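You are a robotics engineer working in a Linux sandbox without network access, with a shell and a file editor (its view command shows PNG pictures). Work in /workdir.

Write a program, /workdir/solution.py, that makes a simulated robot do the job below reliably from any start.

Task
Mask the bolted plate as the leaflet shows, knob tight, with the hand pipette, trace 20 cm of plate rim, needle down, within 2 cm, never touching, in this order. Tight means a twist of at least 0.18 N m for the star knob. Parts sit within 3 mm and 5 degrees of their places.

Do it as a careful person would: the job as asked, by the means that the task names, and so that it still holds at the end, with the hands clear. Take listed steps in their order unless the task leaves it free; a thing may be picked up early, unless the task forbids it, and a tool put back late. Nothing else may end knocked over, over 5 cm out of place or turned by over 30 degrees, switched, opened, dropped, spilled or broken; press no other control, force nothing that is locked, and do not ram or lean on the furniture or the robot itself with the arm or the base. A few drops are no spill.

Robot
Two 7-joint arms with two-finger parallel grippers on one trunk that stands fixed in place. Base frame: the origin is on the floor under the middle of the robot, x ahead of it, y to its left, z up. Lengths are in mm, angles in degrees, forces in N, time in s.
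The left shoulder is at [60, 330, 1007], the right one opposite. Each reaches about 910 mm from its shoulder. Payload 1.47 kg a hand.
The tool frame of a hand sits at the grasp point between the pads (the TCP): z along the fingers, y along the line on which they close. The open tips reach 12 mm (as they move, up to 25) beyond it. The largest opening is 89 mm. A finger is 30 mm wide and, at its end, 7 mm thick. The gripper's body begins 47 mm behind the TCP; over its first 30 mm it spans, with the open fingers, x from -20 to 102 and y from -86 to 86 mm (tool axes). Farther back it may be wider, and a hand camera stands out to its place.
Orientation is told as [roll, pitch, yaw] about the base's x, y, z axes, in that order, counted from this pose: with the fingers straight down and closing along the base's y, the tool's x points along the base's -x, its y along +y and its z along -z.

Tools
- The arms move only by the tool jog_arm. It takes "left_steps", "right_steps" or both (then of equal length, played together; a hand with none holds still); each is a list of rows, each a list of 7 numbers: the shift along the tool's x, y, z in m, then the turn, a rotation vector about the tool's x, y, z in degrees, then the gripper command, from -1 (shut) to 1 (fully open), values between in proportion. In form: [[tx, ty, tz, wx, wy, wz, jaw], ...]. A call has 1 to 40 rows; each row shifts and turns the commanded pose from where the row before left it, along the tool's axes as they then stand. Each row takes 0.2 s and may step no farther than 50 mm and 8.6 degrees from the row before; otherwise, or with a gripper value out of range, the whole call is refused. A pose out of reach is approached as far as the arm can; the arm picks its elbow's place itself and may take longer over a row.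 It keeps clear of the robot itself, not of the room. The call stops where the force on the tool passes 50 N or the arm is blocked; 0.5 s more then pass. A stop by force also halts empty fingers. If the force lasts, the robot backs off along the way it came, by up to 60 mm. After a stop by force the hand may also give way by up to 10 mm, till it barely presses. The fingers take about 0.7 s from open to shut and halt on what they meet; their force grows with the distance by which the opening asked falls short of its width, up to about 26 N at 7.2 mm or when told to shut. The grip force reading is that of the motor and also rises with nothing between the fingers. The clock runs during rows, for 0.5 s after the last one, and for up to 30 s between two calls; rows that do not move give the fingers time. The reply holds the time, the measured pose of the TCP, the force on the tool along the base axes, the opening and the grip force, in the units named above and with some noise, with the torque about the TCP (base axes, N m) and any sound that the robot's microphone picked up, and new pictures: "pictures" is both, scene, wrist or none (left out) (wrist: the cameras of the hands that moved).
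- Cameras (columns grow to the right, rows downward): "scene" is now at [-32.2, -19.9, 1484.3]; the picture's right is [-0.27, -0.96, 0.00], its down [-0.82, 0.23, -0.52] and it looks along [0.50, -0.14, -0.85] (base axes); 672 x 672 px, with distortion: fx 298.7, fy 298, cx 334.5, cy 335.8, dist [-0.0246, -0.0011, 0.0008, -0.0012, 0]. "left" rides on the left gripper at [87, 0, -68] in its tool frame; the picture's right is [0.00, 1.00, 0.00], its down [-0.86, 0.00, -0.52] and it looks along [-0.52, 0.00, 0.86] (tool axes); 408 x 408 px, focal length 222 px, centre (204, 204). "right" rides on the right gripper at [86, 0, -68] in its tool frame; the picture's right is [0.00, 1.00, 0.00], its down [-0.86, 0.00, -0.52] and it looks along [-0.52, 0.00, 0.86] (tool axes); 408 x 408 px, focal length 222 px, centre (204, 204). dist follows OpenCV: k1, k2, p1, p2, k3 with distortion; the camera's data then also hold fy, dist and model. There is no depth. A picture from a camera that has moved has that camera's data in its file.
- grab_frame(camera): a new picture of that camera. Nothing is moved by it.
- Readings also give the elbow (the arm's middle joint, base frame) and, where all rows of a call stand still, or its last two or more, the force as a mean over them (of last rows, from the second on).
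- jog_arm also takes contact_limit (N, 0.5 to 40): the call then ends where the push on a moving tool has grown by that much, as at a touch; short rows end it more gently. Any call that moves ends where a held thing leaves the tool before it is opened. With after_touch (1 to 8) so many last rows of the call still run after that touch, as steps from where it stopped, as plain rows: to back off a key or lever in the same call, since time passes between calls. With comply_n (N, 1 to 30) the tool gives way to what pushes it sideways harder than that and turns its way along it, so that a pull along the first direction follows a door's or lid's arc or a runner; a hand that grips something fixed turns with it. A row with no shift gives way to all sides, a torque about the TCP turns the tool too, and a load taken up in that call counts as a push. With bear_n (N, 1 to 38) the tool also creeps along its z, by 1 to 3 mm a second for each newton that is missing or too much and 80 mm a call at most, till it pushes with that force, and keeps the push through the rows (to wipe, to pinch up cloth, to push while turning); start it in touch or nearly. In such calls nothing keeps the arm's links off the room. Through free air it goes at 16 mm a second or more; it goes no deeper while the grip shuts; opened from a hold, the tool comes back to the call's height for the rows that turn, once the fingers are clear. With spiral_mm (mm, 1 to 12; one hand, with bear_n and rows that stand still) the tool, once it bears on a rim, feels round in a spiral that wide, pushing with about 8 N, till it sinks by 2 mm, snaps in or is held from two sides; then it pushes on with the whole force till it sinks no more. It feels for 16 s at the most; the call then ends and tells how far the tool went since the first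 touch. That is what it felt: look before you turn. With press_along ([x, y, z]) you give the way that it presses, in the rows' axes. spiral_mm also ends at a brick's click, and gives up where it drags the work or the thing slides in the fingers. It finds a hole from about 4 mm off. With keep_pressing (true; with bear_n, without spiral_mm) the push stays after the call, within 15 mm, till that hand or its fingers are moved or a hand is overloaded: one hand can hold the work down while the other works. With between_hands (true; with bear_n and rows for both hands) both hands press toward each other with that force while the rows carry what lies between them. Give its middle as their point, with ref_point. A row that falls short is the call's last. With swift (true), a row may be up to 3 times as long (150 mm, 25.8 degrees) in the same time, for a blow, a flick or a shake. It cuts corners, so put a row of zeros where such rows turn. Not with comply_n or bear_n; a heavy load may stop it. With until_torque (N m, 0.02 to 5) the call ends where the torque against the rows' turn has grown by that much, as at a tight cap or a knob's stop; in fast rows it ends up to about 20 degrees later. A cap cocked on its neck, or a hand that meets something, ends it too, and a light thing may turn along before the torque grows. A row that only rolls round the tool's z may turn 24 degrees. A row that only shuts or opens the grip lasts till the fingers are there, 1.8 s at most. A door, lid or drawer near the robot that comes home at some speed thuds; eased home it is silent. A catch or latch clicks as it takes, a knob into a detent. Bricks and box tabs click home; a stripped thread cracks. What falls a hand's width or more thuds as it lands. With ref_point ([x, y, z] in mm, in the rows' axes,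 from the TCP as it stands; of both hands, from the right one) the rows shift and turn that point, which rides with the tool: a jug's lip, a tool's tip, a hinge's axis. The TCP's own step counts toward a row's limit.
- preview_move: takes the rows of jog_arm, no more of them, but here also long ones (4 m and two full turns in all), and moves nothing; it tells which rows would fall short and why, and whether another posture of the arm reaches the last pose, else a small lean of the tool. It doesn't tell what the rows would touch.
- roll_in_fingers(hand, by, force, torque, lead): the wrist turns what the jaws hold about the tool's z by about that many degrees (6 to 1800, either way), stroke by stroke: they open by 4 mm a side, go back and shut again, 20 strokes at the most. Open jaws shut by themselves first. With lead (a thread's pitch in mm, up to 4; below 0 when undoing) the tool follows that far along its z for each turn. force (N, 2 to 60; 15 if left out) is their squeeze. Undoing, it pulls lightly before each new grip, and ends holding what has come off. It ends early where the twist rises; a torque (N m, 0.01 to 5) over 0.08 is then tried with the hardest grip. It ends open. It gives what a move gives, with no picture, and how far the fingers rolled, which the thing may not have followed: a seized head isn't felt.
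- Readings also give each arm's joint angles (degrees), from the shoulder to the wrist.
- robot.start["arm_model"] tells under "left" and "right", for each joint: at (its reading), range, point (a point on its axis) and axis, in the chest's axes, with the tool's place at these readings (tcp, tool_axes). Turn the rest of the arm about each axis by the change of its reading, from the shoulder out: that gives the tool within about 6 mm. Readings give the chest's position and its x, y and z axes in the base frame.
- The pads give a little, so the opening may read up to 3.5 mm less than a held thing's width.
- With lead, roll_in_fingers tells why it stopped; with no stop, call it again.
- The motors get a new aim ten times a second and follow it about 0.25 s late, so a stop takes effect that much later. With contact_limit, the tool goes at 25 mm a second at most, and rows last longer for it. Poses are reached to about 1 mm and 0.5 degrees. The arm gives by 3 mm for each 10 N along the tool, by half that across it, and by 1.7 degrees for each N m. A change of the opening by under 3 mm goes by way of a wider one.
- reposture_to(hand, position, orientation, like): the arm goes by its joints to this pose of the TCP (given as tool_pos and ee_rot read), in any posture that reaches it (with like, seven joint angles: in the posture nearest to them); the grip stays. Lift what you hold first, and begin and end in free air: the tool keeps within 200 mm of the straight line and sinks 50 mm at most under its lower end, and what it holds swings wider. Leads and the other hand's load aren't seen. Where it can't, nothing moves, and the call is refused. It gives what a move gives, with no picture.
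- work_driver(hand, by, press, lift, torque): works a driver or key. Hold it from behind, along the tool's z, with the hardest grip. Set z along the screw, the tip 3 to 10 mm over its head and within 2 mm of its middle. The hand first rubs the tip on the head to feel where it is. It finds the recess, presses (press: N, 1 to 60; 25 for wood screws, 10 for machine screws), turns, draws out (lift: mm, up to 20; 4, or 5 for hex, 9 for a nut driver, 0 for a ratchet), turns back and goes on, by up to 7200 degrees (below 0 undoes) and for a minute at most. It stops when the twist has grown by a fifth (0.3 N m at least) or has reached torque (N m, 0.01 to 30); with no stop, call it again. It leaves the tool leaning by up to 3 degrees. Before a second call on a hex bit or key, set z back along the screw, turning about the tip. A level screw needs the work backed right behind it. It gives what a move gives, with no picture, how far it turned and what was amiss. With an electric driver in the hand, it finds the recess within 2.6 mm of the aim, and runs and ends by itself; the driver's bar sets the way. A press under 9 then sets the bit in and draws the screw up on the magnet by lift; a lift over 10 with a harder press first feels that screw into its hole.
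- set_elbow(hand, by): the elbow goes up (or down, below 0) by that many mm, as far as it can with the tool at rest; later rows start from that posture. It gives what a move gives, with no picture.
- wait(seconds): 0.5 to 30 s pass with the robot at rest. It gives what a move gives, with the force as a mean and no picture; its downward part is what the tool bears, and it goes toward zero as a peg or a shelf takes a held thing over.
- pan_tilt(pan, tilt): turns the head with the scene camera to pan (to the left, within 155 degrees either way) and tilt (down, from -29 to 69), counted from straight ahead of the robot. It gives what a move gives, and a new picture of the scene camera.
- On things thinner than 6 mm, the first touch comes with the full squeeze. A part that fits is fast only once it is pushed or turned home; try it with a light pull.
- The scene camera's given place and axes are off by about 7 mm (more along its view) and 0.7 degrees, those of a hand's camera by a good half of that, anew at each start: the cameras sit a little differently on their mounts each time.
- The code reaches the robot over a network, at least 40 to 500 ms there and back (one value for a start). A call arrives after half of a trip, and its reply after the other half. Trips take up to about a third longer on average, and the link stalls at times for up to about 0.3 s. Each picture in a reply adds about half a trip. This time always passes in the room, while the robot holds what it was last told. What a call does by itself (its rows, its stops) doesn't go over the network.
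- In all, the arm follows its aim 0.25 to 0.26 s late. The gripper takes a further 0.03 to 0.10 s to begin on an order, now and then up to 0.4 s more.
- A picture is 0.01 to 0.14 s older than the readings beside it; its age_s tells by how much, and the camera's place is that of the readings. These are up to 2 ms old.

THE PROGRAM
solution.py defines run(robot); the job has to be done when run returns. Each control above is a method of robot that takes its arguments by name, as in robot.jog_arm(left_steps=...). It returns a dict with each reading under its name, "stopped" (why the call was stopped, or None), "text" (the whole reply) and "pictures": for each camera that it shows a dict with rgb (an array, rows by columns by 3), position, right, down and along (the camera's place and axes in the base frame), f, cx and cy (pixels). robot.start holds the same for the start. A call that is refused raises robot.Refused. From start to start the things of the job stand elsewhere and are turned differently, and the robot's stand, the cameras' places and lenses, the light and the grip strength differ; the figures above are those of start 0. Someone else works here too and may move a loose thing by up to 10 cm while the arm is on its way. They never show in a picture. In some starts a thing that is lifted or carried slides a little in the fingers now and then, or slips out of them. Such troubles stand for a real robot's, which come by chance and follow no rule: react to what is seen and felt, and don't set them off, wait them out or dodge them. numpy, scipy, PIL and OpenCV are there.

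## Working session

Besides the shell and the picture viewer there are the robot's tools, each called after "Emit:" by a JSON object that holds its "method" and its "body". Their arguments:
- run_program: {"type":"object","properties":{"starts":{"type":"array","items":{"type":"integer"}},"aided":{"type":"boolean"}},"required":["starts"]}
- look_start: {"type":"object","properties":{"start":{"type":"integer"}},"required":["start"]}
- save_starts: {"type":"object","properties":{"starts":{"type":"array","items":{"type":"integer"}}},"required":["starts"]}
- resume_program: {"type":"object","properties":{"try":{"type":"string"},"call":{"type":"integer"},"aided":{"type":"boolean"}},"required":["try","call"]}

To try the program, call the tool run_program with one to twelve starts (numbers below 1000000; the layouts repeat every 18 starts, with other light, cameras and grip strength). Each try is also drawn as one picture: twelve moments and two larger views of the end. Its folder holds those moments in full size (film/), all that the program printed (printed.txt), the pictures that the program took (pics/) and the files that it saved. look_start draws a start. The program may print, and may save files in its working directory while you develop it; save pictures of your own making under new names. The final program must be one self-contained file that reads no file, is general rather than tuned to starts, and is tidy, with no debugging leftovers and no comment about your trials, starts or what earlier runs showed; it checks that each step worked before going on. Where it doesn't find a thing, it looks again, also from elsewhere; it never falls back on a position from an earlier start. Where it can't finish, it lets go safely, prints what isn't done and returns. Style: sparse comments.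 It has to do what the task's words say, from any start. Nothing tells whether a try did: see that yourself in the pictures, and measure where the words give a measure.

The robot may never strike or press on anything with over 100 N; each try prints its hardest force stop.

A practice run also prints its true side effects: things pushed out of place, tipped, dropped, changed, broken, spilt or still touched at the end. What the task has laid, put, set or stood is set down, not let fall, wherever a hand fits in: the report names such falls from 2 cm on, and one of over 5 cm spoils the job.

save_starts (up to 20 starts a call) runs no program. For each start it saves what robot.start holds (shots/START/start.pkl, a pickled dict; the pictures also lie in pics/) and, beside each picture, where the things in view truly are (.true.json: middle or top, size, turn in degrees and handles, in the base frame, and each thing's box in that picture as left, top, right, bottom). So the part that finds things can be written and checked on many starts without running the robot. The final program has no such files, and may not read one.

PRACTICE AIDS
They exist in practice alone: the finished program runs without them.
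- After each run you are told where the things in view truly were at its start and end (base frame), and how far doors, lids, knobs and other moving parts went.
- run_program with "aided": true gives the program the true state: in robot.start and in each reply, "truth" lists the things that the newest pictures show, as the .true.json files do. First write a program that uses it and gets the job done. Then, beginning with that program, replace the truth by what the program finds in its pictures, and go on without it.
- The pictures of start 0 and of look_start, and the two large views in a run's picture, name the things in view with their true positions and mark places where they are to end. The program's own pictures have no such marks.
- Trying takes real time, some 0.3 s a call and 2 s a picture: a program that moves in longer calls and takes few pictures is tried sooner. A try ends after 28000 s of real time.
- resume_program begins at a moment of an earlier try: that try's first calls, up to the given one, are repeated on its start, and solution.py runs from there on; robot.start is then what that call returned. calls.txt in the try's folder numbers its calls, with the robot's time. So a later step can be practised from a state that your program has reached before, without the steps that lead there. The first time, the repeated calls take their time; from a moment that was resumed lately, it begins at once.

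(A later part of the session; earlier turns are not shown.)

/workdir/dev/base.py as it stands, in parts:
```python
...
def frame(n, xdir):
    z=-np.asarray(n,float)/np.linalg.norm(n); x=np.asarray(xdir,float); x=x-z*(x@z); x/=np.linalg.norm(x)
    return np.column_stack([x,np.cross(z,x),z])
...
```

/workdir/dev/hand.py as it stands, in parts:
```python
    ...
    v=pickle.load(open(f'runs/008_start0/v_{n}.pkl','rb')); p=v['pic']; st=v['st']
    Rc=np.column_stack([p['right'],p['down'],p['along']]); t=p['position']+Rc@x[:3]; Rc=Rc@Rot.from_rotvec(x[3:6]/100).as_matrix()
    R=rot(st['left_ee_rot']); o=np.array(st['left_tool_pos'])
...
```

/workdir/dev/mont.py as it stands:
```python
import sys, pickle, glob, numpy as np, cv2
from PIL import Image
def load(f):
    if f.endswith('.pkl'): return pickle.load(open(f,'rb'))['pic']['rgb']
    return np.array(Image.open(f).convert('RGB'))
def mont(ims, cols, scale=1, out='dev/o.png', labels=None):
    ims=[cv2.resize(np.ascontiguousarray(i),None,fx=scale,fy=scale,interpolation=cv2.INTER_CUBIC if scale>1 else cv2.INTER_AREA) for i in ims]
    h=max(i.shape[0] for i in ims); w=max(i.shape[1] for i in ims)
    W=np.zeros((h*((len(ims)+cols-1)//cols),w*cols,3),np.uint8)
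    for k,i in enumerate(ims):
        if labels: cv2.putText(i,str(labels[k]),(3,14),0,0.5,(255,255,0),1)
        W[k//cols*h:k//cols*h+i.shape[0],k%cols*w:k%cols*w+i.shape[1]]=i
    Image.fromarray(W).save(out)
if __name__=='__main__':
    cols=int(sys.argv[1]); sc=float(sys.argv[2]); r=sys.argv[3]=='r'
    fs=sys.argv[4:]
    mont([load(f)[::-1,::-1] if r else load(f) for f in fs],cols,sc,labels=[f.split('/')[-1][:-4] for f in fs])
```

View /workdir/dev/o.png

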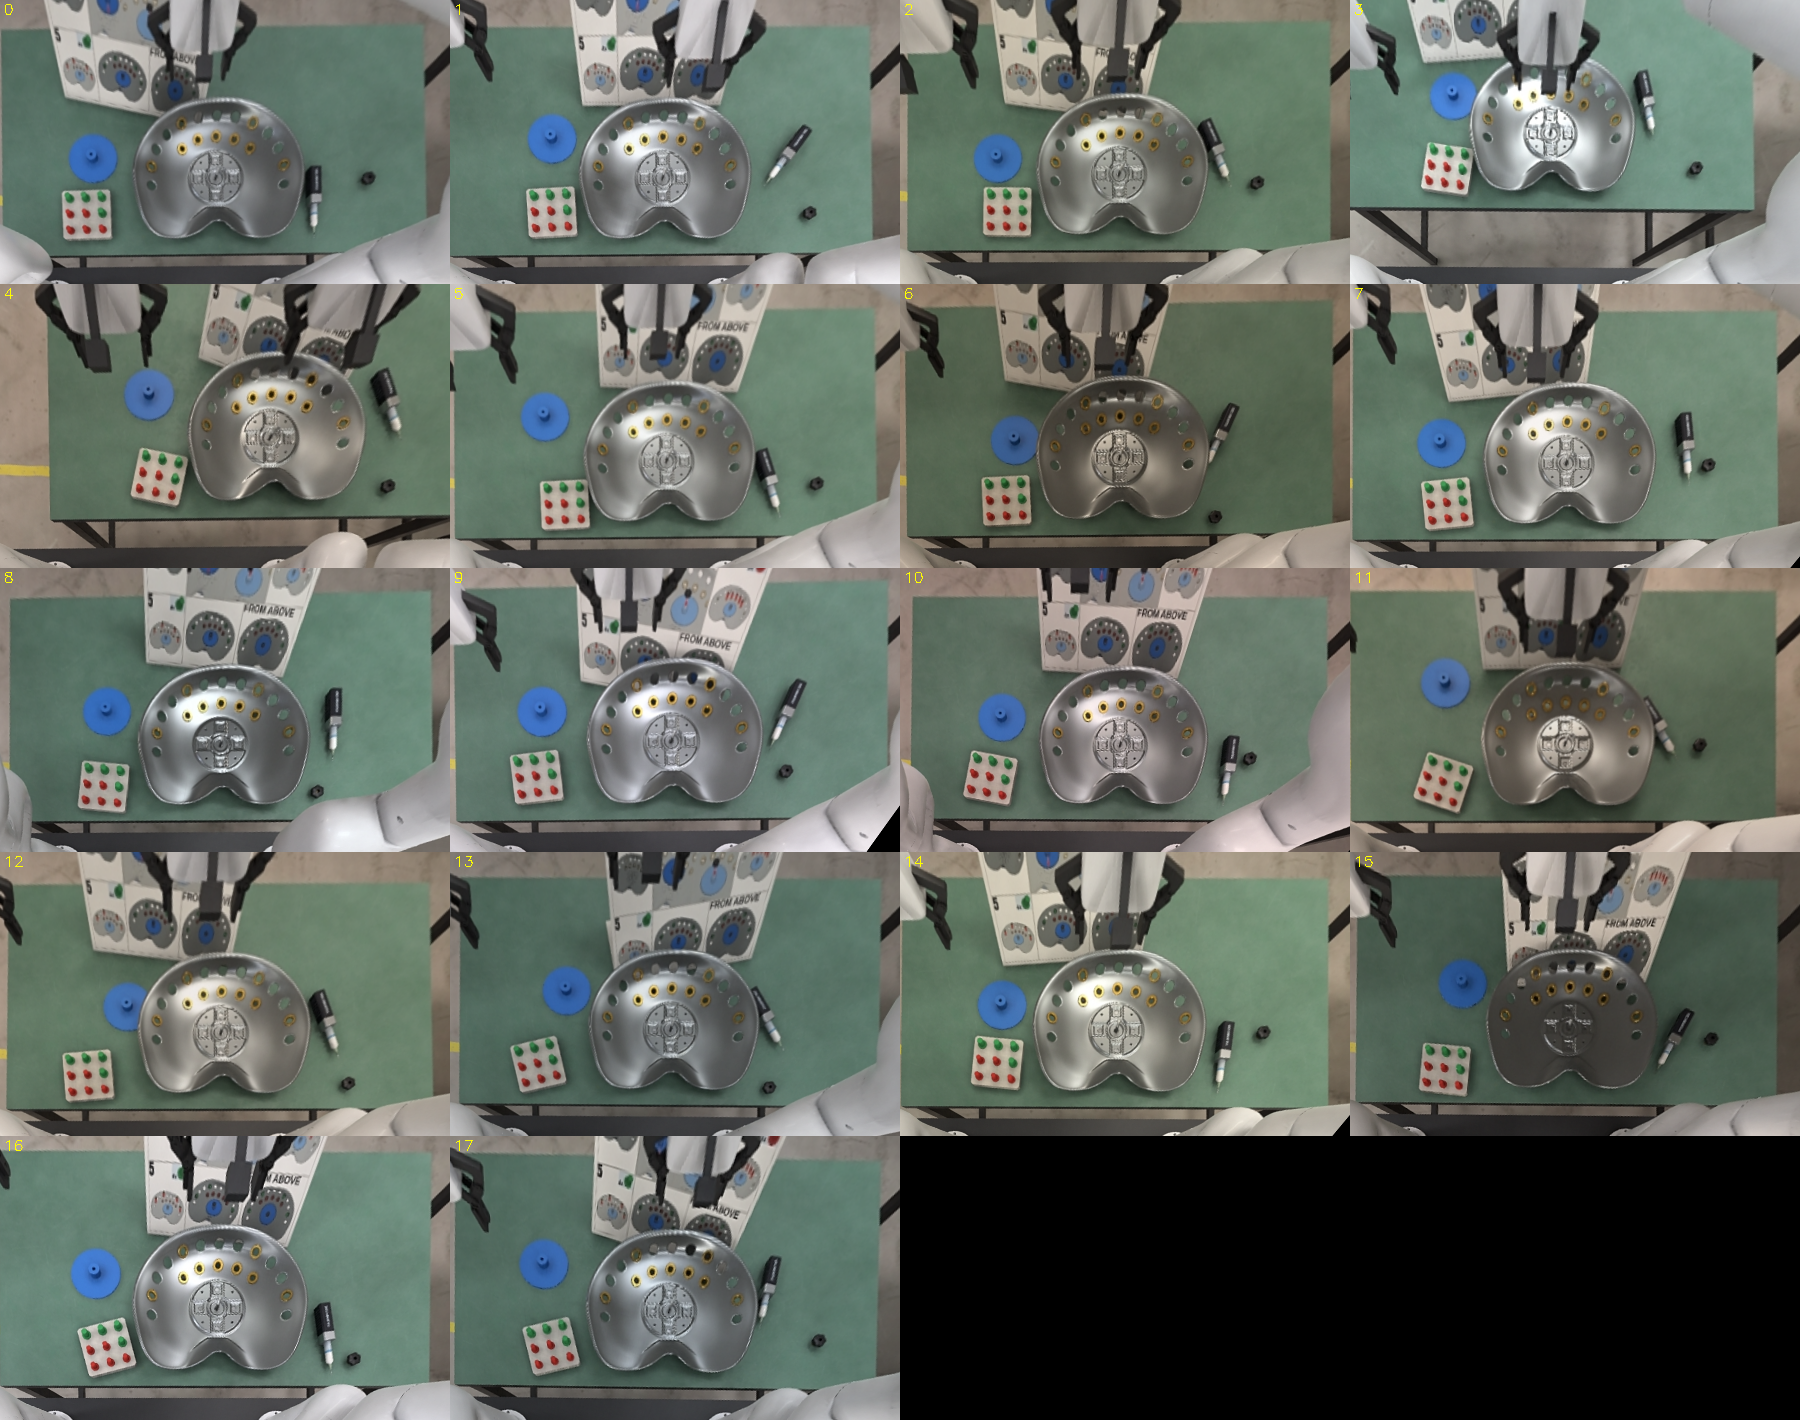

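```bash
cd /workdir && cat > src/a_geometry.py <<'E'
"""Masks the seat plate as its leaflet shows, then traces its rim with the pipette.

Lengths are in mm, angles in degrees, and a pose is a 4 x 4 matrix in the base frame.
"""
import itertools
import re
from collections import namedtuple
from dataclasses import dataclass
from functools import cached_property, lru_cache

import cv2
import numpy as np
from numpy.linalg import inv, norm
from scipy.interpolate import CubicSpline, RBFInterpolator
from scipy.ndimage import gaussian_filter1d, map_coordinates
from scipy.optimize import least_squares
from scipy.spatial import ConvexHull, cKDTree
from scipy.spatial.transform import Rotation


class Trouble(Exception):
    """A step did not work."""


class Dropped(Trouble):
    """The held thing has left the fingers."""


# Geometry

def shift(x=0.0, y=0.0, z=0.0):
    pose = np.eye(4)
    pose[:3, 3] = x, y, z
    return pose


def turn(x=0.0, y=0.0, z=0.0):
    pose = np.eye(4)
    pose[:3, :3] = cv2.Rodrigues(np.radians([x, y, z], dtype=float))[0]
    return pose


def step(six):
    return shift(*six[:3]) @ turn(*six[3:])


def difference(a, b):
    """The shift and turn that lead from pose a to pose b, in the axes of a."""
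    d = inv(a) @ b
    return np.r_[d[:3, 3], Rotation.from_matrix(d[:3, :3]).as_rotvec(degrees=True)]


def distance(a, b):
    return norm(a[:3, 3] - b[:3, 3])


def carry(pose, points):
    return np.asarray(points, float) @ pose[:3, :3].T + pose[:3, 3]


def swing(axis):
    """The least turn that takes z to this direction."""
    pivot = np.cross([0, 0, 1.0], axis)
    angle = np.degrees(np.arctan2(norm(pivot), axis[2]))
    return turn(*(pivot * angle / max(norm(pivot), 1e-9)))


def heading(vector):
    return np.degrees(np.arctan2(vector[1], vector[0]))


def wrap(angle):
    return (angle + 180) % 360 - 180


def polar(radius, angle, z):
    radius, angle, z = np.broadcast_arrays(radius, np.radians(angle), z)
    return np.stack([radius * np.cos(angle), radius * np.sin(angle), z], -1)


def circle(radius, z, count):
    return polar(radius, np.arange(count) * 360 / count, z)


def drum(radius, bottom, top, top_radius=None, sides=32):
    return np.vstack([circle(radius, bottom, sides), circle(top_radius or radius, top, sides)])


def grid(xs, ys, zs):
    return np.array(list(itertools.product(xs, ys, zs)), float)


def skin(solids, spacing=5.0):
    """Points spread over the faces of convex solids."""
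    points = []
    for solid in solids:
        for a, b, c in solid[ConvexHull(solid).simplices]:
            count = int(max(norm(b - a), norm(c - a), norm(c - b)) / spacing) + 2
            u, v = np.mgrid[0:1:count * 1j, 0:1:count * 1j].reshape(2, -1, 1)
            points.append(a + u * (b - a) + u * v * (c - b))
    points = np.vstack(points)
    return points[np.unique((points / spacing).round(), axis=0, return_index=True)[1]]


E
cat > src/b_models.py <<'E'
# The things

TABLE = 740.0
HELD = turn(x=180)
TONES = {"brass": (0.5, 0.5, -1), "blue": (-0.5, -0.5, 1), "red": (1, -0.5, -0.5),
         "green": (-0.5, 1, -0.5), "black": (-0.3, -0.4, -0.3), "white": (0.8, -0.3, 0.5)}


@dataclass(eq=False)
class Part:
    """A kind of thing, in its own axes, with z up as it rests."""
    name: str
    colour: str
    solids: list            # the convex pieces that have this colour
    inside: np.ndarray      # points that show this colour
    around: np.ndarray      # points that do not
    contrast: float
    yaws: tuple = (0,)
    rest: float = 0.0       # height of the origin over the table
    extras: tuple = ()      # pieces of other colours
    width: float = 0.0      # finger gap when it is held
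    opening: float = 0.0
    grip_height: float = 0.0
    spins: tuple = tuple(range(0, 360, 15))
    leans: tuple = (0,)

    @cached_property
    def cloud(self):
        return skin([*self.solids, *self.extras])


def bung(colour, stem, flange):
    return Part(colour + " bung", colour, [drum(stem, 2, 21, stem - 0.25), drum(flange, 0, 2)],
                circle(4, 10, 4), circle(23, 8, 8), 0.25, rest=16,
                width=2 * stem - 0.5, opening=2 * stem + 16, grip_height=29.5)


def along_x(solid):
    return carry(turn(y=90), solid)


def ring_poses():
    rings = []
    for x, y, z, a, b in [(113.0, 0, 43.3, -0.433, 0), (104.0, 52.7, 43.5, -0.398, -0.129),
                          (78.0, 97.7, 43.8, -0.291, -0.226), (132.1, 99.3, 65.2, -0.902, -0.447),
                          (13.8, 184.1, 66.5, -0.082, -0.425)]:
        rings += [shift(x, side * y, z) @ swing([a, side * b, 1]) for side in (1, -1)[:1 + (y > 0)]]
    return rings


def rim_profile():
    """Radius and height of the rim over the angle from the plate's back."""
    half = np.array([
        [0, 15, 30, 45, 60, 75, 90, 105, 120, 130, 140, 150, 160, 170, 180],
        [172.3, 178.4, 191.3, 204.1, 217.3, 229.2, 236.9, 239.8, 247.5, 249.5, 230.9, 199.1, 176.1,
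         149.9, 143.1],
        [100.4, 97.7, 92.4, 87.9, 81.9, 77.3, 75.2, 72.8, 68.0, 60.2, 46.8, 32.2, 43.2, 61.2, 72.3],
    ]).T
    whole = np.vstack([half[:0:-1] * [-1, 1, 1], half])
    return CubicSpline(whole[:, 0], whole[:, 1:], bc_type="periodic")


def rim(angles, outward=0.0, upward=0.0):
    radius, height = RIM(angles).T
    return polar(radius + outward, angles, height + upward)


def dish_profile():
    """Height of the plate's upper face over its x and y."""
    angles = np.arange(0, 360, 10)
    known = np.vstack([circle(40, 30, 6), circle(85, 30, 18), rim(angles, 0, 2), rim(angles, -8, 5),
                       *(carry(ring, circle(14, -1.7, 4)) for ring in RINGS)])
    return RBFInterpolator(known[:, :2], known[:, 2])


def plate_cloud():
    edge = rim(np.arange(0, 360, 1.2), 2.4)
    face = (np.linspace(0.1, 1, 45)[:, None, None] * edge[:, :2]).reshape(-1, 2)
    stud = carry(STUD, skin([drum(4, 30, STUD_TOP, sides=8)]))
    return np.vstack([np.c_[face, DISH(face)], edge, stud])


def hand_solids(gap):
    """The fingers, and the rest of the hand, as convex pieces in the tool frame."""
    half = gap / 2
    tip = np.sqrt(55 ** 2 - (half - 8.2) ** 2) - 30.1
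    knee = [np.interp(gap, (0, 14, 30, 44, 89), values)
            for values in ((53, 59, 66, 72, 86), (-39, -41.5, -45.5, -50, -71))]
    blade = [(half, tip), (half + 7, tip), (half + 13, tip - 10), (half + 13, tip - 40),
             (half, tip - 40)]
    link = [(half + 4, tip - 40), (half + 16, tip - 45), knee, (50, -91), (20, -60)]
    fingers = [np.array([(x, side * y, z) for y, z in section for x in (-breadth, breadth)])
               for section, breadth in ((blade, 15), (link, 7.5)) for side in (1, -1)]
    body = [grid((-35, 35), (-55, 55), (-47, -140)), grid((35, 112), (-16, 16), (-64, -100)),
            grid((-57, -32), (-25, 25), (-80, -122)), drum(45, -140, -290, sides=12)]
    return fingers, body


@lru_cache
def hand_cloud(gap):
    fingers, body = hand_solids(gap)
    return np.vstack([skin(fingers), skin(body, 10)])


STUD = shift(x=1.7)
STUD_TOP, DISC_SEAT, KNOB_SEAT, THREAD_START = 71.3, 33.0, 55.0, 63.0
RINGS = ring_poses()
RIM = rim_profile()
DISH = dish_profile()
PLATE_CLOUD = plate_cloud()
PLATE_HULL = np.vstack([rim(np.arange(0, 360, 5), 5, 3), circle(120, 15, 12)])
BOARD = turn(y=27)
EASEL = np.vstack([carry(BOARD, grid([-12], (-222, 222), (0, 305))), grid([193], (-222, 222), [0])])
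EASEL_CLOUD = skin([EASEL], 12)
NEEDLE_TIP = np.array([-151.5, 0, 0])

PLATE = Part("plate", "brass", [carry(ring, drum(14, -1.7, 0)) for ring in RINGS],
             np.vstack([carry(ring, circle(10, 0, 4)) for ring in RINGS]),
             np.vstack([carry(ring, circle(23, 0, 4)) for ring in RINGS]), 0.12,
             yaws=tuple(range(0, 360, 4)))
LEAFLET = Part("leaflet", "white", [EASEL],
               carry(BOARD, np.vstack([grid([0], (-198, 198), range(20, 290, 50)),
                                       grid([0], range(-180, 181, 40), (12, 285))])),
               carry(BOARD, np.vstack([grid([0], (-222, 222), range(20, 290, 50)),
                                       grid([0], range(-180, 181, 40), (-14, 311))])), 0.15,
               yaws=tuple(range(-48, 49, 4)))
DISC = Part("disc", "blue", [drum(74, 0, 2, sides=96)], circle(64, 2, 16), circle(86, 2, 16), 0.4,
            extras=(drum(16, 2, 22),), width=31, opening=54, grip_height=30)
KNOB = Part("knob", "black",
            [drum(16.6, 12.4, 21.6), *(drum(6.66, 12.4, 21.6, sides=16) + lobe
                                       for lobe in circle(12.13, 0, 6))],
            circle(10, 18, 6), circle(30, 14, 10), 0.3, extras=(drum(8, 0, 12.4),),
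            width=33.6, opening=54, grip_height=33, spins=tuple(range(0, 360, 60)))
RED, GREEN = bung("red", 7, 11.4), bung("green", 8.5, 12.8)
PIPETTE = Part("pipette", "black",
               [np.vstack([grid((-29, 53.5), (-17, 17), (-12, 12)),
                           grid((-29, 53.5), (-12, 12), (-17, 17))])],
               grid(range(-20, 46, 13), (-8, 8), [4]),
               np.vstack([grid(range(-20, 46, 22), (-36, 36), [0]), grid([74], (-8, 8), [0]),
                          grid(range(-115, -44, 10), [0], [4])]), 0.3,
               yaws=tuple(range(0, 360, 8)), rest=17,
               extras=(grid((-53, -29), (-17, 17), (-17, 17)), along_x(drum(10, -119, -53)),
                       along_x(drum(0.5, NEEDLE_TIP[0], -119, 5))),
               width=34, opening=50, grip_height=12, spins=(0,),
               leans=(0, -8, 8, -15, 15, -22, 22, -30, 30))
COUNTS = {DISC: 1, KNOB: 1, RED: 5, GREEN: 4, PIPETTE: 1}


E
cat > src/c_vision.py <<'E'
# Vision

Fit = namedtuple("Fit", "pose borne mount")


class View:
    """A picture with its camera, corrected by what is known of the camera's mount."""

    def __init__(self, picture, mount=np.eye(4)):
        self.picture, self.mount = picture, mount
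        self.rgb = picture["rgb"].astype(np.float32)
        told = shift(*picture["position"])
        told[:3, :3] = np.transpose([picture[axis] for axis in ("right", "down", "along")])
        self.pose = told @ mount
        self.focal = np.array([picture["f"], picture.get("fy", picture["f"])])
        self.centre = np.array([picture["cx"], picture["cy"]]) - 0.5
        self.dist = np.array(picture.get("dist", np.zeros(5)), float)
        self.blind = np.zeros(self.rgb.shape[:2], np.float32)

    def without(self, solids):
        """The same view, blind where these solids cover it."""
        view = View(self.picture, self.mount)
        view.blind = self.blind.copy()
        for solid in solids:
            pixels = self.project(solid).clip(-9000, 9000).round().astype(np.int32)
            cv2.fillConvexPoly(view.blind, cv2.convexHull(pixels), 1.0)
        return view

    def project(self, points, nudge=np.eye(4)):
        local = carry(inv(self.pose @ nudge), points)
        x, y = (local[..., i] / np.maximum(local[..., 2], 5.0) for i in (0, 1))
        k1, k2, p1, p2, k3 = self.dist
        r = np.minimum(x * x + y * y, 3.0)
        gain = 1 + r * (k1 + r * (k2 + r * k3))
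        bent = (x * gain + 2 * p1 * x * y + p2 * (r + 2 * x * x),
                y * gain + 2 * p2 * x * y + p1 * (r + 2 * y * y))
        return np.stack(bent, -1) * self.focal + self.centre

    def shows(self, pixels):
        inside = ((pixels > 3) & (pixels < np.array(self.blind.shape[::-1]) - 4)).all(-1)
        return inside & (sample(self.blind, pixels) < 0.01)

    def tone(self, colour):
        return self.rgb @ np.array(TONES[colour], np.float32)

    def purity(self, colour):
        """Like tone, but its contrasts do not depend on the light."""
        return np.log(self.rgb + 12) @ np.array(TONES[colour], np.float32)


def sample(image, pixels):
    return map_coordinates(image, [pixels[..., 1], pixels[..., 0]], order=1, mode="nearest")


def search(view, part, height, count, cell=3.0):
    """The level poses at which a part's colour stands out best, the likeliest first."""
    xs, ys = np.arange(120, 1020, cell), np.arange(-950, 700, cell)
    plan = np.stack(np.meshgrid(xs, ys, [0.0], indexing="ij"), -1)[:, :, 0]
    purity = cv2.GaussianBlur(view.purity(part.colour), (0, 0), 0.8)
    pad = int(norm(part.around, axis=1).max() / cell) + 2

    @lru_cache(None)
    def layer(z):
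        pixels = view.project(plan + [0, 0, height + z])
        seen = view.shows(pixels)
        both = np.float32([sample(purity, pixels) * seen, seen])
        return np.pad(both, ((0, 0), (pad, pad), (pad, pad)))

    def mean(probes):
        total = np.zeros((2, len(xs), len(ys)), np.float32)
        for x, y, z in probes:
            i, j = pad + round(x / cell), pad + round(y / cell)
            total += layer(8 * round(z / 8))[:, i:i + len(xs), j:j + len(ys)]
        return total[0] / np.maximum(total[1], 1), total[1] / len(probes)

    best, yaws = np.zeros((2, len(xs), len(ys)))
    for yaw in part.yaws:
        (inner, seen), (outer, framed) = (mean(carry(turn(z=yaw), probes))
                                          for probes in (part.inside, part.around))
        share = np.minimum(seen, framed)
        score = (inner - outer) * np.sqrt(share) * (share > 0.3)
        yaws[score > best] = yaw
        best = np.maximum(best, score)
    poses = []
    while len(poses) < count and best.max() > part.contrast:
        i, j = np.unravel_index(best.argmax(), best.shape)
        poses.append(shift(xs[i], ys[j], height) @ turn(z=yaws[i, j]))
        best[norm(plan - plan[i, j], axis=-1) < 0.6 * pad * cell + 6] = 0
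    return poses


def outline(view, solids, pose, spacing=2.5):
    """Points on the visible outline of convex solids, with their outward normals in the picture."""
    points, normals, owners, hulls = [], [], [], []
    for number, solid in enumerate(solids):
        pixels = view.project(carry(pose, solid))
        a = cv2.convexHull(pixels.astype(np.float32), returnPoints=False)[:, 0]
        b = np.roll(a, -1)
        sides = pixels[b] - pixels[a]
        lengths = norm(sides, axis=1) + 1e-9
        outward = sides[:, ::-1] * [1, -1] / lengths[:, None]
        ends = np.r_[0, np.cumsum(lengths)]
        along = np.arange(0, ends[-1], np.clip(spacing, ends[-1] / 200, ends[-1] / 16))
        k = np.searchsorted(ends[:-1], along, "right") - 1
        share = ((along - ends[k]) / lengths[k])[:, None]
        points.append(solid[a[k]] * (1 - share) + solid[b[k]] * share)
        normals.append(outward[k])
        owners.append(np.full(len(k), number))
        hulls.append((outward, (outward * pixels[a]).sum(1)))
    points, normals, owners = np.vstack(points), np.vstack(normals), np.concatenate(owners)
    pixels = view.project(carry(pose, points))
    keep = view.shows(pixels) & view.shows(pixels + 2 * normals)
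    for number, (outward, offsets) in enumerate(hulls):
        keep &= (owners == number) | (((pixels + normals) @ outward.T - offsets).max(1) > 0.5)
    return points[keep], normals[keep]


def edges(view, tone, solids, pose, reach):
    """Pairs outline points with the nearby places where the tone falls off."""
    points, normals = outline(view, solids, pose)
    pixels = view.project(carry(pose, points))
    offsets = np.arange(-reach - 2, reach + 2.01, 0.25)
    profile = sample(tone, pixels[:, None] + normals[:, None] * offsets[:, None])
    fall = -4 * gaussian_filter1d(profile, 3, axis=1, order=1, mode="nearest")
    peak = (fall * np.exp(-0.5 * (offsets / (reach + 1)) ** 2)).argmax(1)
    strength = fall[np.arange(len(peak)), peak]
    near = abs(offsets - offsets[peak][:, None]) < 2.6
    weight = np.maximum(fall - 0.5 * strength[:, None], 0) * near + 1e-9
    found = (weight * offsets).sum(1) / weight.sum(1)
    good = (strength > 2.0) & (abs(found) <= reach)
    places = pixels + normals * found[:, None]
    return points[good], places[good], normals[good], len(points)


def fit_outline(views, part, pose, freedom, slack=(0,) * 6, reaches=(8, 4, 2.5)):
    """Fits a part's pose to pictures, and tells what share of its outline they bear out.

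    freedom is the likely error of the pose in its six own axes, slack that of the camera's mount.
    """
    scale = np.r_[freedom, slack].astype(float)
    free = np.flatnonzero(scale)
    tones = [view.tone(part.colour) for view in views]

    def poses(state):
        change = np.zeros(12)
        change[free] = state * scale[free]
        return pose @ step(change[:6]), step(change[6:])

    def misses(state):
        trial, nudge = poses(state)
        return np.concatenate([
            ((view.project(carry(trial, points), nudge) - places) * normals).sum(1)
            for view, (points, places, normals, _) in zip(views, pairs)])

    state = np.zeros(len(free))
    for reach in reaches:
        trial, nudge = poses(state)
        pairs = [edges(view, tone, part.solids, view.pose @ inv(view.pose @ nudge) @ trial, reach)
                 for view, tone in zip(views, tones)]
        state = least_squares(lambda s: np.r_[misses(s), 0.3 * s], state, f_scale=reach / 4,
                              loss="soft_l1" if reach > 4 else "cauchy", max_nfev=20).x
    borne = np.exp(-0.5 * misses(state) ** 2).sum() / max(sum(pair[3] for pair in pairs), 12)
    trial, nudge = poses(state)
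    return Fit(trial, borne, nudge)


E
cat > dev/lib.py <<'E'
import sys, pickle, glob, json, time; sys.path.insert(0,'/workdir/dev')
for _f in sorted(glob.glob('/workdir/src/*.py')): exec(compile(open(_f).read(),_f,'exec'))
from mont import mont
np.set_printoptions(suppress=True,linewidth=170,precision=1)
def toolpose(st,h): 
    T=shift(*st[h+'_tool_pos']); T[:3,:3]=Rotation.from_euler('xyz',st[h+'_ee_rot'],degrees=True).as_matrix(); return T@turn(y=180)
def overlay(v,items,S=1):
    im=cv2.resize(v.rgb,None,fx=S,fy=S,interpolation=cv2.INTER_CUBIC).clip(0,255); im=(255*(im/255)**.75)
    im[cv2.resize(v.blind,None,fx=S,fy=S)>0]*=[1,.7,1]; im=im.astype(np.uint8)
    for part,T in items:
        pts,_=outline(v,part.solids,T,2.5/S)
        for q in (v.project(carry(T,pts))+.5)*S-.5: cv2.circle(im,tuple(q.round().astype(int)),0,(255,255,0),-1)
    return im
E
cat > dev/t1.py <<'E'
exec(open('/workdir/dev/lib.py').read())
for s in range(18):
    d=pickle.load(open(f'shots/{s}/start.pkl','rb')); tr=json.load(open(f'shots/{s}/pics/000_scene.true.json')); tr=tr if isinstance(tr,list) else tr['things']
    T=lambda n:[t for t in tr if n in t['name']]
    v=View(d['pictures']['scene'])
    for h in ('left','right'):
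        f,b=hand_solids(89); v=v.without([carry(toolpose(d,h),x) for x in f+b])
    t0=time.time(); out=f'{s:2d}'
    p=search(v,PLATE,TABLE,1)[0]; f=fit_outline([v],PLATE,p,(8,8,0,0,0,4),reaches=(3,2)); P=f.pose
    out+=f" plate {P[:2,3]-T('plate')[0]['centre'][:2]} {heading(P[:,0]):.1f} b{f.borne:.2f}"
    v=v.without([carry(P,PLATE_HULL)])
    L=search(v,LEAFLET,TABLE,1)
    if L: 
        L=L[0]; out+=f" leaf {carry(L,[96,0,0])[:2]-T('leaflet')[0]['centre'][:2]} {wrap(heading(L[:,0])-90-T('leaflet')[0]['yaw']):.0f}"; v=v.without([carry(L,EASEL)])
    for part,n,off in ((DISC,'disc',0),(KNOB,'knob',0),(PIPETTE,'pipette',-48)):
        out+=f'\n     {n}'
        for c in search(v,part,TABLE+part.rest,3):
            f=fit_outline([v],part,c,(8,8,0,0,0,8*(part is PIPETTE)),reaches=(3,2))
            g=np.median(sample(v.purity('green'),v.project(carry(f.pose,part.around))))
            out+=f" {carry(f.pose,[off,0,0])[:2]-T(n)[0]['centre'][:2]} b{f.borne:.2f} g{g:.2f}"+(f" y{wrap(heading(f.pose[:,0])-90-T(n)[0]['yaw']):.0f}" if off else '')
    B=np.array([t['centre'][:2] for t in T('bung')])
    for part in (RED,GREEN):
        out+=f'\n     {part.colour}'
        for c in search(v,part,TABLE+16,7):
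            f=fit_outline([v],part,c,(8,8,0,0,0,0),reaches=(3,2)); out+=f' {norm(B-f.pose[:2,3],axis=1).min():.0f}/{f.borne:.2f}'
    print(out,f'{time.time()-t0:.1f}s')
E
python3 dev/t1.py
```

```text
 0 plate [-6.4  7.4] 0.4 b0.91 leaf [3.9 7. ] 0
     disc [-9.3  7.7] b0.98 g0.16
     knob [ 307.1 1213.4] b0.54 g-0.00 [ 404.8 -275.8] b0.47 g-0.00 [-236.8  175.4] b0.56 g0.00
     pipette [ 496.2 -447.9] b0.48 g-0.00 y139 [-3.2 24.1] b0.62 g0.10 y1 [ 366.4 1036.4] b0.73 g-0.01 y38
     red 13/0.94 12/0.94 12/0.92 12/0.90 11/0.91 218/0.49 17/0.54
     green 12/0.94 12/0.94 12/0.94 13/0.92 16.0s
 1 plate [-6.5 16.2] 0.3 b0.92 leaf [10. 28.] 0
     disc [-7.6 18.3] b1.00 g0.16
     knob [-140.8   22.3] b0.39 g-0.00 [ 406.8 -185.1] b0.51 g-0.00 [-3.7 17.8] b0.91 g0.15
     pipette [ 304.3 -314.7] b0.57 g-0.01 y175 [ 351.5 -377.2] b0.58 g-0.02 y1 [ 282.5 -303.9] b0.50 g-0.02 y-3
     red 18/0.97 18/0.96 17/0.93 17/0.94 18/0.96 280/0.33 7/0.52
     green 18/0.95 18/0.95 19/0.96 18/0.95 16.5s
 2 plate [ 4.6 -3.5] 0.3 b0.92 leaf [21.1 -4.4] 0
     disc [ 3.9 -5.7] b0.94 g0.18
     knob [ 339.1 -242.9] b0.46 g0.03 [ 5.3 -3. ] b0.95 g0.18 [-209.4  137.9] b0.54 g0.04
     pipette [ 6.5 -4.8] b0.77 g0.03 y1 [ 317.1 -418.4] b0.56 g0.03 y115 [ 307.4 -423. ] b0.60 g0.03 y-62
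     red 7/0.95 7/0.92 7/0.95 7/0.95 7/0.96 252/0.38 22/0.52
     green 7/0.95 6/0.93 7/0.94 7/0.93 17.8sTraceback (most recent call last):
  File "/workdir/dev/t1.py", line 14, in <module>
    L=L[0]; out+=f" leaf {carry(L,[96,0,0])[:2]-T('leaflet')[0]['centre'][:2]} {wrap(heading(L[:,0])-90-T('leaflet')[0]['yaw']):.0f}"; v=v.without([carry(L,EASEL)])
                                                ~~~~~~~~~~~~^^^
IndexError: list index out of range
```

```bash
cd /workdir && python3 - <<'E'
s=open('src/c_vision.py').read()
a=s.index('def search('); b=s.index('def outline(')
s=s[:a]+'''def lattice(corners, cell, pad=0):
    low, high = np.min(corners, 0), np.max(corners, 0)
    axes = [low[i] + cell * np.arange(-pad, int((high[i] - low[i]) / cell) + pad + 1) for i in (0, 1)]
    return np.stack(np.meshgrid(*axes, [0.0], indexing="ij"), -1)[:, :, 0]


def within(polygon, points):
    faces = ConvexHull(np.asarray(polygon)[:, :2]).equations
    return (points[..., :2] @ faces[:, :2].T + faces[:, 2] < 1e-6).all(-1)


def search(view, part, height, region, count):
    """The level poses in a convex region at which a part's colour stands out, the best first."""
    size = norm(part.around, axis=1).max()
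    cell = np.clip(size / 50, 3, 8)
    pad = int(size / cell) + 2
    plan, wide = lattice(region, cell), lattice(region, cell, pad)
    rows, columns = plan.shape[:2]
    purity = cv2.GaussianBlur(view.purity(part.colour), (0, 0), 0.8)

    @lru_cache(None)
    def layer(z):
        pixels = view.project(wide + [0, 0, height + z])
        seen = view.shows(pixels)
        return np.float32([sample(purity, pixels) * seen, seen])

    def mean(probes):
        total = np.zeros((2, rows, columns), np.float32)
        for x, y, z in probes:
            i, j = pad + round(x / cell), pad + round(y / cell)
            total += layer(2 * cell * round(z / cell / 2))[:, i:i + rows, j:j + columns]
        return total[0] / np.maximum(total[1], 1), total[1] / len(probes)

    best, yaws = np.zeros((2, rows, columns))
    for yaw in part.yaws:
        (inner, seen), (outer, framed) = (mean(carry(turn(z=yaw), probes))
                                          for probes in (part.inside, part.around))
        share = np.minimum(seen, framed)
        score = (inner - outer) * np.sqrt(share) * (share > 0.3)
        yaws[score > best] = yaw
        best = np.maximum(best, score)
    best *= within(region, plan)
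    poses = []
    while len(poses) < count and best.max() > part.contrast:
        peak = np.unravel_index(best.argmax(), best.shape)
        poses.append(shift(*plan[peak][:2], height) @ turn(z=yaws[peak]))
        best[norm(plan - plan[peak], axis=-1) < 0.6 * size + 10] = 0
    return poses


def table_top(view, plate):
    """The outline of the green table round the plate."""
    plan = lattice(WORKSPACE, 5) + [0, 0, plate[2, 3]]
    pixels = view.project(plan)
    green = sample(view.purity("green"), pixels) * view.shows(pixels)
    near = green[abs(norm(plan - plate[:3, 3], axis=-1) - 350) < 50]
    mask = np.uint8(green > np.percentile(near, 75) - 0.08)
    points = plan[cv2.morphologyEx(mask, cv2.MORPH_OPEN, np.ones((7, 7))) > 0][:, :2]
    if len(points) < 500:
        return WORKSPACE
    centre, sides, angle = cv2.minAreaRect(np.float32(points))
    return cv2.boxPoints((centre, np.subtract(sides, 10), angle)).astype(float)


'''+s[b:]
open('src/c_vision.py','w').write(s)
s=open('src/b_models.py').read()
s=s.replace('HELD = turn(x=180)\n','WORKSPACE = np.array([(120, -950), (1020, -950), (1020, 700), (120, 700)], float)\nHELD = turn(x=180)\n')
s=s.replace("yaws=tuple(range(0, 360, 4)))\nLEAFLET","yaws=tuple(range(0, 360, 5)))\nLEAFLET")
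open('src/b_models.py','w').write(s)
E
cat > src/d_arm.py <<'E'
# The arms

OPEN = 89.0
FOREARM_REACH, WRIST_BACK, WRIST_OFFSET = 640.0, 247.0, 76.0


class Rig:
    """The robot, with its latest readings and all that it has heard."""

    def __init__(self, robot):
        self.robot = robot
        self.readings = dict(robot.start)
        self.sounds = []

    def call(self, tool, **arguments):
        try:
            reply = getattr(self.robot, tool)(**arguments)
        except self.robot.Refused as refusal:
            raise Trouble(f"{tool} was refused: {refusal}") from refusal
        self.readings.update(reply)
        self.sounds += re.findall("snap|click|pop|crack|thud", str(reply.get("heard")))
        return reply

    def picture(self, camera):
        return self.call("grab_frame", camera=camera)["pictures"][camera]


class Arm:
    def __init__(self, rig, side):
        self.rig, self.side = rig, side
        self.sign = 1 if side == "left" else -1
        joint = rig.readings["arm_model"][side]["point"][0]
        self.shoulder = np.add(rig.readings["chest position"], joint)
        self.opening = self.reading("finger_gap")
        self.mount = np.eye(4)
        self.plate = None
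        self.load, self.grip = None, None

    def reading(self, name):
        return np.array(self.rig.readings[f"{self.side}_{name}"], float)

    @property
    def pose(self):
        pose = shift(*self.reading("tool_pos"))
        pose[:3, :3] = Rotation.from_euler("xyz", self.reading("ee_rot"), degrees=True).as_matrix()
        return pose @ turn(y=180)

    @property
    def gap(self):
        return float(self.reading("finger_gap"))

    def stance(self, pose):
        """A pose as radius, bearing and height about the shoulder, lean, and twist of the wrist."""
        offset = pose[:3, 3] - self.shoulder
        lean = swing(-pose[:3, 2])
        twist = wrap(heading((inv(lean) @ pose)[:, 0]) - heading(offset))
        return np.r_[norm(offset[:2]), heading(offset), pose[2, 3],
                     difference(np.eye(4), lean)[3:5], twist]

    def pose_at(self, stance):
        radius, bearing, z, lean_x, lean_y, twist = stance
        place = shift(*polar(radius, bearing, z) + self.shoulder * [1, 1, 0])
        return place @ turn(lean_x, lean_y) @ turn(z=bearing + twist) @ HELD

    def strain(self, pose):
        """How awkward a pose is for the arm; infinite where it cannot take it."""
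        flange = carry(pose, [0, 0, -WRIST_BACK]) - self.shoulder
        along = flange @ pose[:3, 2]
        stretch = np.hypot(along, np.sqrt(flange @ flange - along ** 2) - WRIST_OFFSET)
        twist = abs(self.stance(pose)[5])
        if not 120 < stretch < FOREARM_REACH or twist > 160:
            return np.inf
        return (max(stretch - 540, 220 - stretch, 0) / 35) ** 2 + (twist / 95) ** 4

    def cloud(self, pose, opening):
        points = hand_cloud(round(opening))
        if self.load:
            points = np.vstack([points, carry(self.grip, self.load.cloud)])
        return carry(pose, points)

    def solids(self):
        fingers, body = hand_solids(self.gap)
        return [carry(self.pose, solid) for solid in fingers + body[:1]]

    def look(self):
        return View(self.rig.picture(self.side), self.mount).without(self.solids())

    def jog(self, moves, **options):
        jaw = float(np.clip(2 * self.opening / OPEN - 1, -1, 1))
        rows = [[*map(float, np.r_[np.divide(move[:3], 1000), move[3:]]), jaw] for move in moves]
        reply = self.rig.call("jog_arm", **{self.side + "_steps": rows}, **options)
        if self.load and self.gap < self.load.width - 4:
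            part, self.load = self.load, None
            raise Dropped(f"the {part.name} slipped out of the fingers")
        return reply

    def follow(self, poses, stride=40.0, **options):
        """Goes through the poses, and tells why it stopped short, if it did."""
        moves = []
        for before, after in zip([self.pose, *poses], poses):
            whole = difference(before, after)
            count = int(max(norm(whole[:3]) / stride, norm(whole[3:]) / min(stride, 8))) + 1
            for n in range(count):
                moves.append(difference(step(whole * n / count), step(whole * (n + 1) / count)))
        for first in range(0, len(moves), 40):
            stopped = self.jog(moves[first:first + 40], **options)["stopped"]
            if stopped:
                return stopped
        return None

    def move(self, *poses, stride=40.0, **options):
        """Goes through free air."""
        stopped = self.follow(poses, stride, **options)
        if not stopped and distance(self.pose, poses[-1]) > 6:
            stopped = self.follow(poses[-1:], stride, **options)
        if stopped or distance(self.pose, poses[-1]) > 6:
            raise Trouble(f"the {self.side} hand fell short: {stopped or 'out of reach'}")

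    def set_opening(self, opening):
        if opening != self.opening:
            self.opening = opening
            self.jog([np.zeros(6)])

    def release(self):
        part, self.load = self.load, None
        self.set_opening(part.opening)

    def route(self, goal, height):
        """Poses that lead up to a height, round the shoulder and down to the goal."""
        start, end = self.stance(self.pose), self.stance(goal)
        corners = [start, start.copy(), end.copy(), end]
        for corner in corners[1:3]:
            corner[2] = max(corner[2], height)
        poses = []
        for a, b in zip(corners, corners[1:]):
            trial = [self.pose_at(stance) for stance in np.linspace(a, b, 6)]
            moves = np.array([difference(*pair) for pair in zip(trial, trial[1:])])
            rows = 5 * max(norm(moves[:, :3], axis=1).max() / 38, norm(moves[:, 3:], axis=1).max() / 7.6)
            poses += [self.pose_at(stance) for stance in np.linspace(a, b, int(np.ceil(rows)) + 1)[1:]]
        return poses or [goal]


E
cat > src/e_bench.py <<'E'
# The bench

class Bench:
    """What is known of the table and the things on it."""

    def __init__(self):
        self.plate = self.leaflet = None
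        self.top = WORKSPACE
        self.loose = {part: [] for part in COUNTS}
        self.fitted = []

    @property
    def height(self):
        return TABLE if self.plate is None else self.plate[2, 3]

    def find_fixtures(self, view):
        for pose in search(view, PLATE, TABLE, WORKSPACE, 3):
            fit = fit_outline([view], PLATE, pose, (8, 8, 0, 0, 0, 4), reaches=(3, 2))
            if fit.borne > 0.6:
                self.plate = fit.pose
                self.top = table_top(view, self.plate)
                self.find_leaflet(view)
                return True
        return False

    def find_leaflet(self, view):
        view = view.without([carry(self.plate, PLATE_HULL)])
        found = search(view, LEAFLET, self.height, self.top, 1)
        self.leaflet = found[0] if found else self.leaflet

    def obstacles(self, but=None):
        clouds = [carry(self.plate, PLATE_CLOUD)]
        if self.leaflet is not None:
            clouds.append(carry(self.leaflet, EASEL_CLOUD))
        things = [(part, pose) for part, poses in self.loose.items() for pose in poses]
        clouds += [carry(pose, part.cloud) for part, pose in things + self.fitted if pose is not but]
        return cKDTree(np.vstack(clouds))

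    def beside_fixtures(self, view):
        solids = [carry(self.plate, PLATE_HULL)]
        if self.leaflet is not None:
            solids.append(carry(self.leaflet, EASEL))
        return view.without(solids)

    def spot(self, view, part, region):
        """The poses of the parts of one kind that rest in a region, the surest first."""
        fits = []
        for pose in search(view, part, self.height + part.rest, region, COUNTS[part] + 2):
            if within(self.top, pose[:3, 3]):
                fits.append(refine([view], part, pose))
        poses = []
        for fit in sorted(fits, key=lambda fit: -fit.borne):
            if fit.borne > 0.6 and all(distance(fit.pose, pose) > 15 for pose in poses):
                poses.append(fit.pose)
        return poses[:COUNTS[part]]


def refine(views, part, pose):
    scale = views[0].focal[0] / distance(views[0].pose, pose)
    reaches = np.maximum(np.array([7, 3, 1.5]) * scale, 2.5)
    freedom = (6, 6, 0, 0, 0, 10 * (part in (KNOB, PIPETTE)))
    fits = [fit_outline(views, part, pose @ turn(z=yaw), freedom, reaches=reaches)
            for yaw in ((0, 20, 40) if part is KNOB else (0,))]
    return max(fits, key=lambda fit: fit.borne)


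def clearance(obstacles, points, enough=25.0):
    return min(obstacles.query(points, distance_upper_bound=enough)[0].min(), enough)


E
cat > src/f_job.py <<'E'
# The job

class Job:
    def __init__(self, robot):
        self.rig = Rig(robot)
        self.arms = [Arm(self.rig, side) for side in ("right", "left")]
        self.bench = Bench()
        self.head_mount = np.eye(4)

    def parking(self, arm):
        return arm.pose_at((380, arm.sign * 65, 1080, 0, 0, 0))

    def travel(self, arm, goal, stride=40.0):
        """Takes a hand to a pose above the things, the other hand being parked."""
        for other in self.arms:
            if other is not arm:
                self.park(other)
        self.fly(arm, goal, stride)

    def fly(self, arm, goal, stride=40.0):
        if self.bench.plate is None:
            return arm.move(*arm.route(goal, 1080))
        obstacles = self.bench.obstacles()
        ends = [clearance(obstacles, arm.cloud(pose, arm.gap)) for pose in (arm.pose, goal)]
        for height in self.bench.height + np.arange(0, 400, 30):
            poses = arm.route(goal, height)
            if all(clearance(obstacles, arm.cloud(pose, arm.gap)) >= 0.9 * min(ends) for pose in poses):
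                break
        return arm.move(*poses, stride=stride)

    def park(self, arm):
        if distance(arm.pose, self.parking(arm)) > 30:
            self.fly(arm, self.parking(arm))

    def overlook(self):
        for arm in self.arms:
            self.park(arm)
        view = View(self.rig.picture("scene"), self.head_mount)
        return view.without([solid for arm in self.arms for solid in arm.solids()])

    def viewpoint(self, arm, target, away, twist, lean=(0, 0)):
        """A pose from which the hand's camera sees a point; lean is outward and to the left."""
        bearing = heading(target - arm.shoulder)
        obstacles = self.bench.obstacles()
        for extra, farther in itertools.product((0, -10, -20, -30), (0, 40, 80)):
            pose = (shift(*target) @ turn(z=bearing) @ turn(-lean[1], lean[0] + extra)
                    @ turn(z=twist) @ shift(z=away + farther) @ HELD)
            if arm.strain(pose) < 9 and clearance(obstacles, arm.cloud(pose, arm.opening), 40) >= 40:
                return pose
        return None

    def calibrate(self, arm):
        """Measures the plate and the mount of a hand's camera from several sides."""
        target = carry(self.bench.plate, [70, 0, 45])
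        stations = [self.viewpoint(arm, target, 135, twist, lean) for twist, lean in
                    ((-110, (0, 0)), (-50, (-25, 0)), (0, (0, 22)), (50, (0, -22)), (110, (0, 0)))]
        stations = [pose for pose in stations if pose is not None]
        if len(stations) < 4:
            return
        views = []
        for pose in stations:
            self.travel(arm, pose)
            views.append(arm.look())
        nearby = carry(self.bench.plate, circle(70, 0, 8))[:, :2]
        for plate in search(views[0], PLATE, self.bench.height, nearby, 2):
            fit = fit_outline(views, PLATE, plate, (10, 10, 3, 0, 0, 4), (4, 4, 4, 0.5, 0.5, 0.5),
                              reaches=(12, 8, 5, 3, 2))
            print('calib', arm.side, fit.borne, fit.pose[:3, 3], heading(fit.pose[:, 0]), difference(np.eye(4), fit.mount).round(2))
            if fit.borne > 0.6:
                arm.mount = arm.mount @ fit.mount
                arm.plate = self.bench.plate = fit.pose
                return

    def survey(self):
        view = self.overlook()
        if not self.bench.find_fixtures(view):
            raise Trouble("the plate was not found")
        print('scene plate', self.bench.plate[:3, 3])
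        for arm in self.arms[::-1]:
            self.calibrate(arm)


def run(robot):
    job = Job(robot)
    job.survey()
    job.overlook()
E
cat > dev/wrap.py <<'E'


# ---- development wrapper ----
import pickle as _pickle, time as _time
np.set_printoptions(suppress=True, linewidth=200, precision=1)
_run = run
class _Proxy:
    def __init__(s, r): s.r = r; s.start = r.start; s.Refused = r.Refused; s.n = 0; s.st = dict(r.start); s.log = open('log.txt', 'w'); s.truth = None
    def __getattr__(s, name):
        def f(**k):
            o = getattr(s.r, name)(**k); s.st.update(o)
            if name == 'grab_frame':
                c = k['camera']; s.truth = o.get('truth')
                _pickle.dump(dict(pic=o['pictures'][c], truth=o.get('truth'), st={a: b for a, b in s.st.items() if a not in ('pictures', 'truth', 'text')}), open(f'v_{s.n:03d}_{c}.pkl', 'wb'))
                print('PIC', s.n, c, file=s.log); s.n += 1
            else:
                h = k.get('hand') or ('left' if 'left_steps' in k else 'right')
                rows = k.get(h + '_steps', [])
                print(name, h[0], len(rows), {a: b for a, b in k.items() if 'steps' not in a and a != 'hand'} or '', 't', s.st['time_s'], s.st[h + '_tool_pos'], s.st[h + '_ee_rot'], 'F', s.st[h + '_force'], 'gap', s.st[h + '_finger_gap'], 'q', [round(q) for q in s.st[h + '_joint angles']], o.get('heard') or '', o.get('stopped') or '', file=s.log)
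            s.log.flush()
            return o
        return f
def run(robot):
    global PROXY
    PROXY = _Proxy(robot); t = _time.process_time()
    try: _run(PROXY)
    finally: print('cpu', round(_time.process_time() - t), 'sim', PROXY.st['time_s'], 'pics', PROXY.n)
E
cat > dev/build.sh <<'E'
cd /workdir; if [ "$1" = final ]; then cat src/*.py > solution.py; else cat src/*.py dev/wrap.py $1 > solution.py; fi; python3 -c "import solution"; rm -rf __pycache__
E
chmod +x dev/build.sh; dev/build.sh
```

```text
(no output)
```

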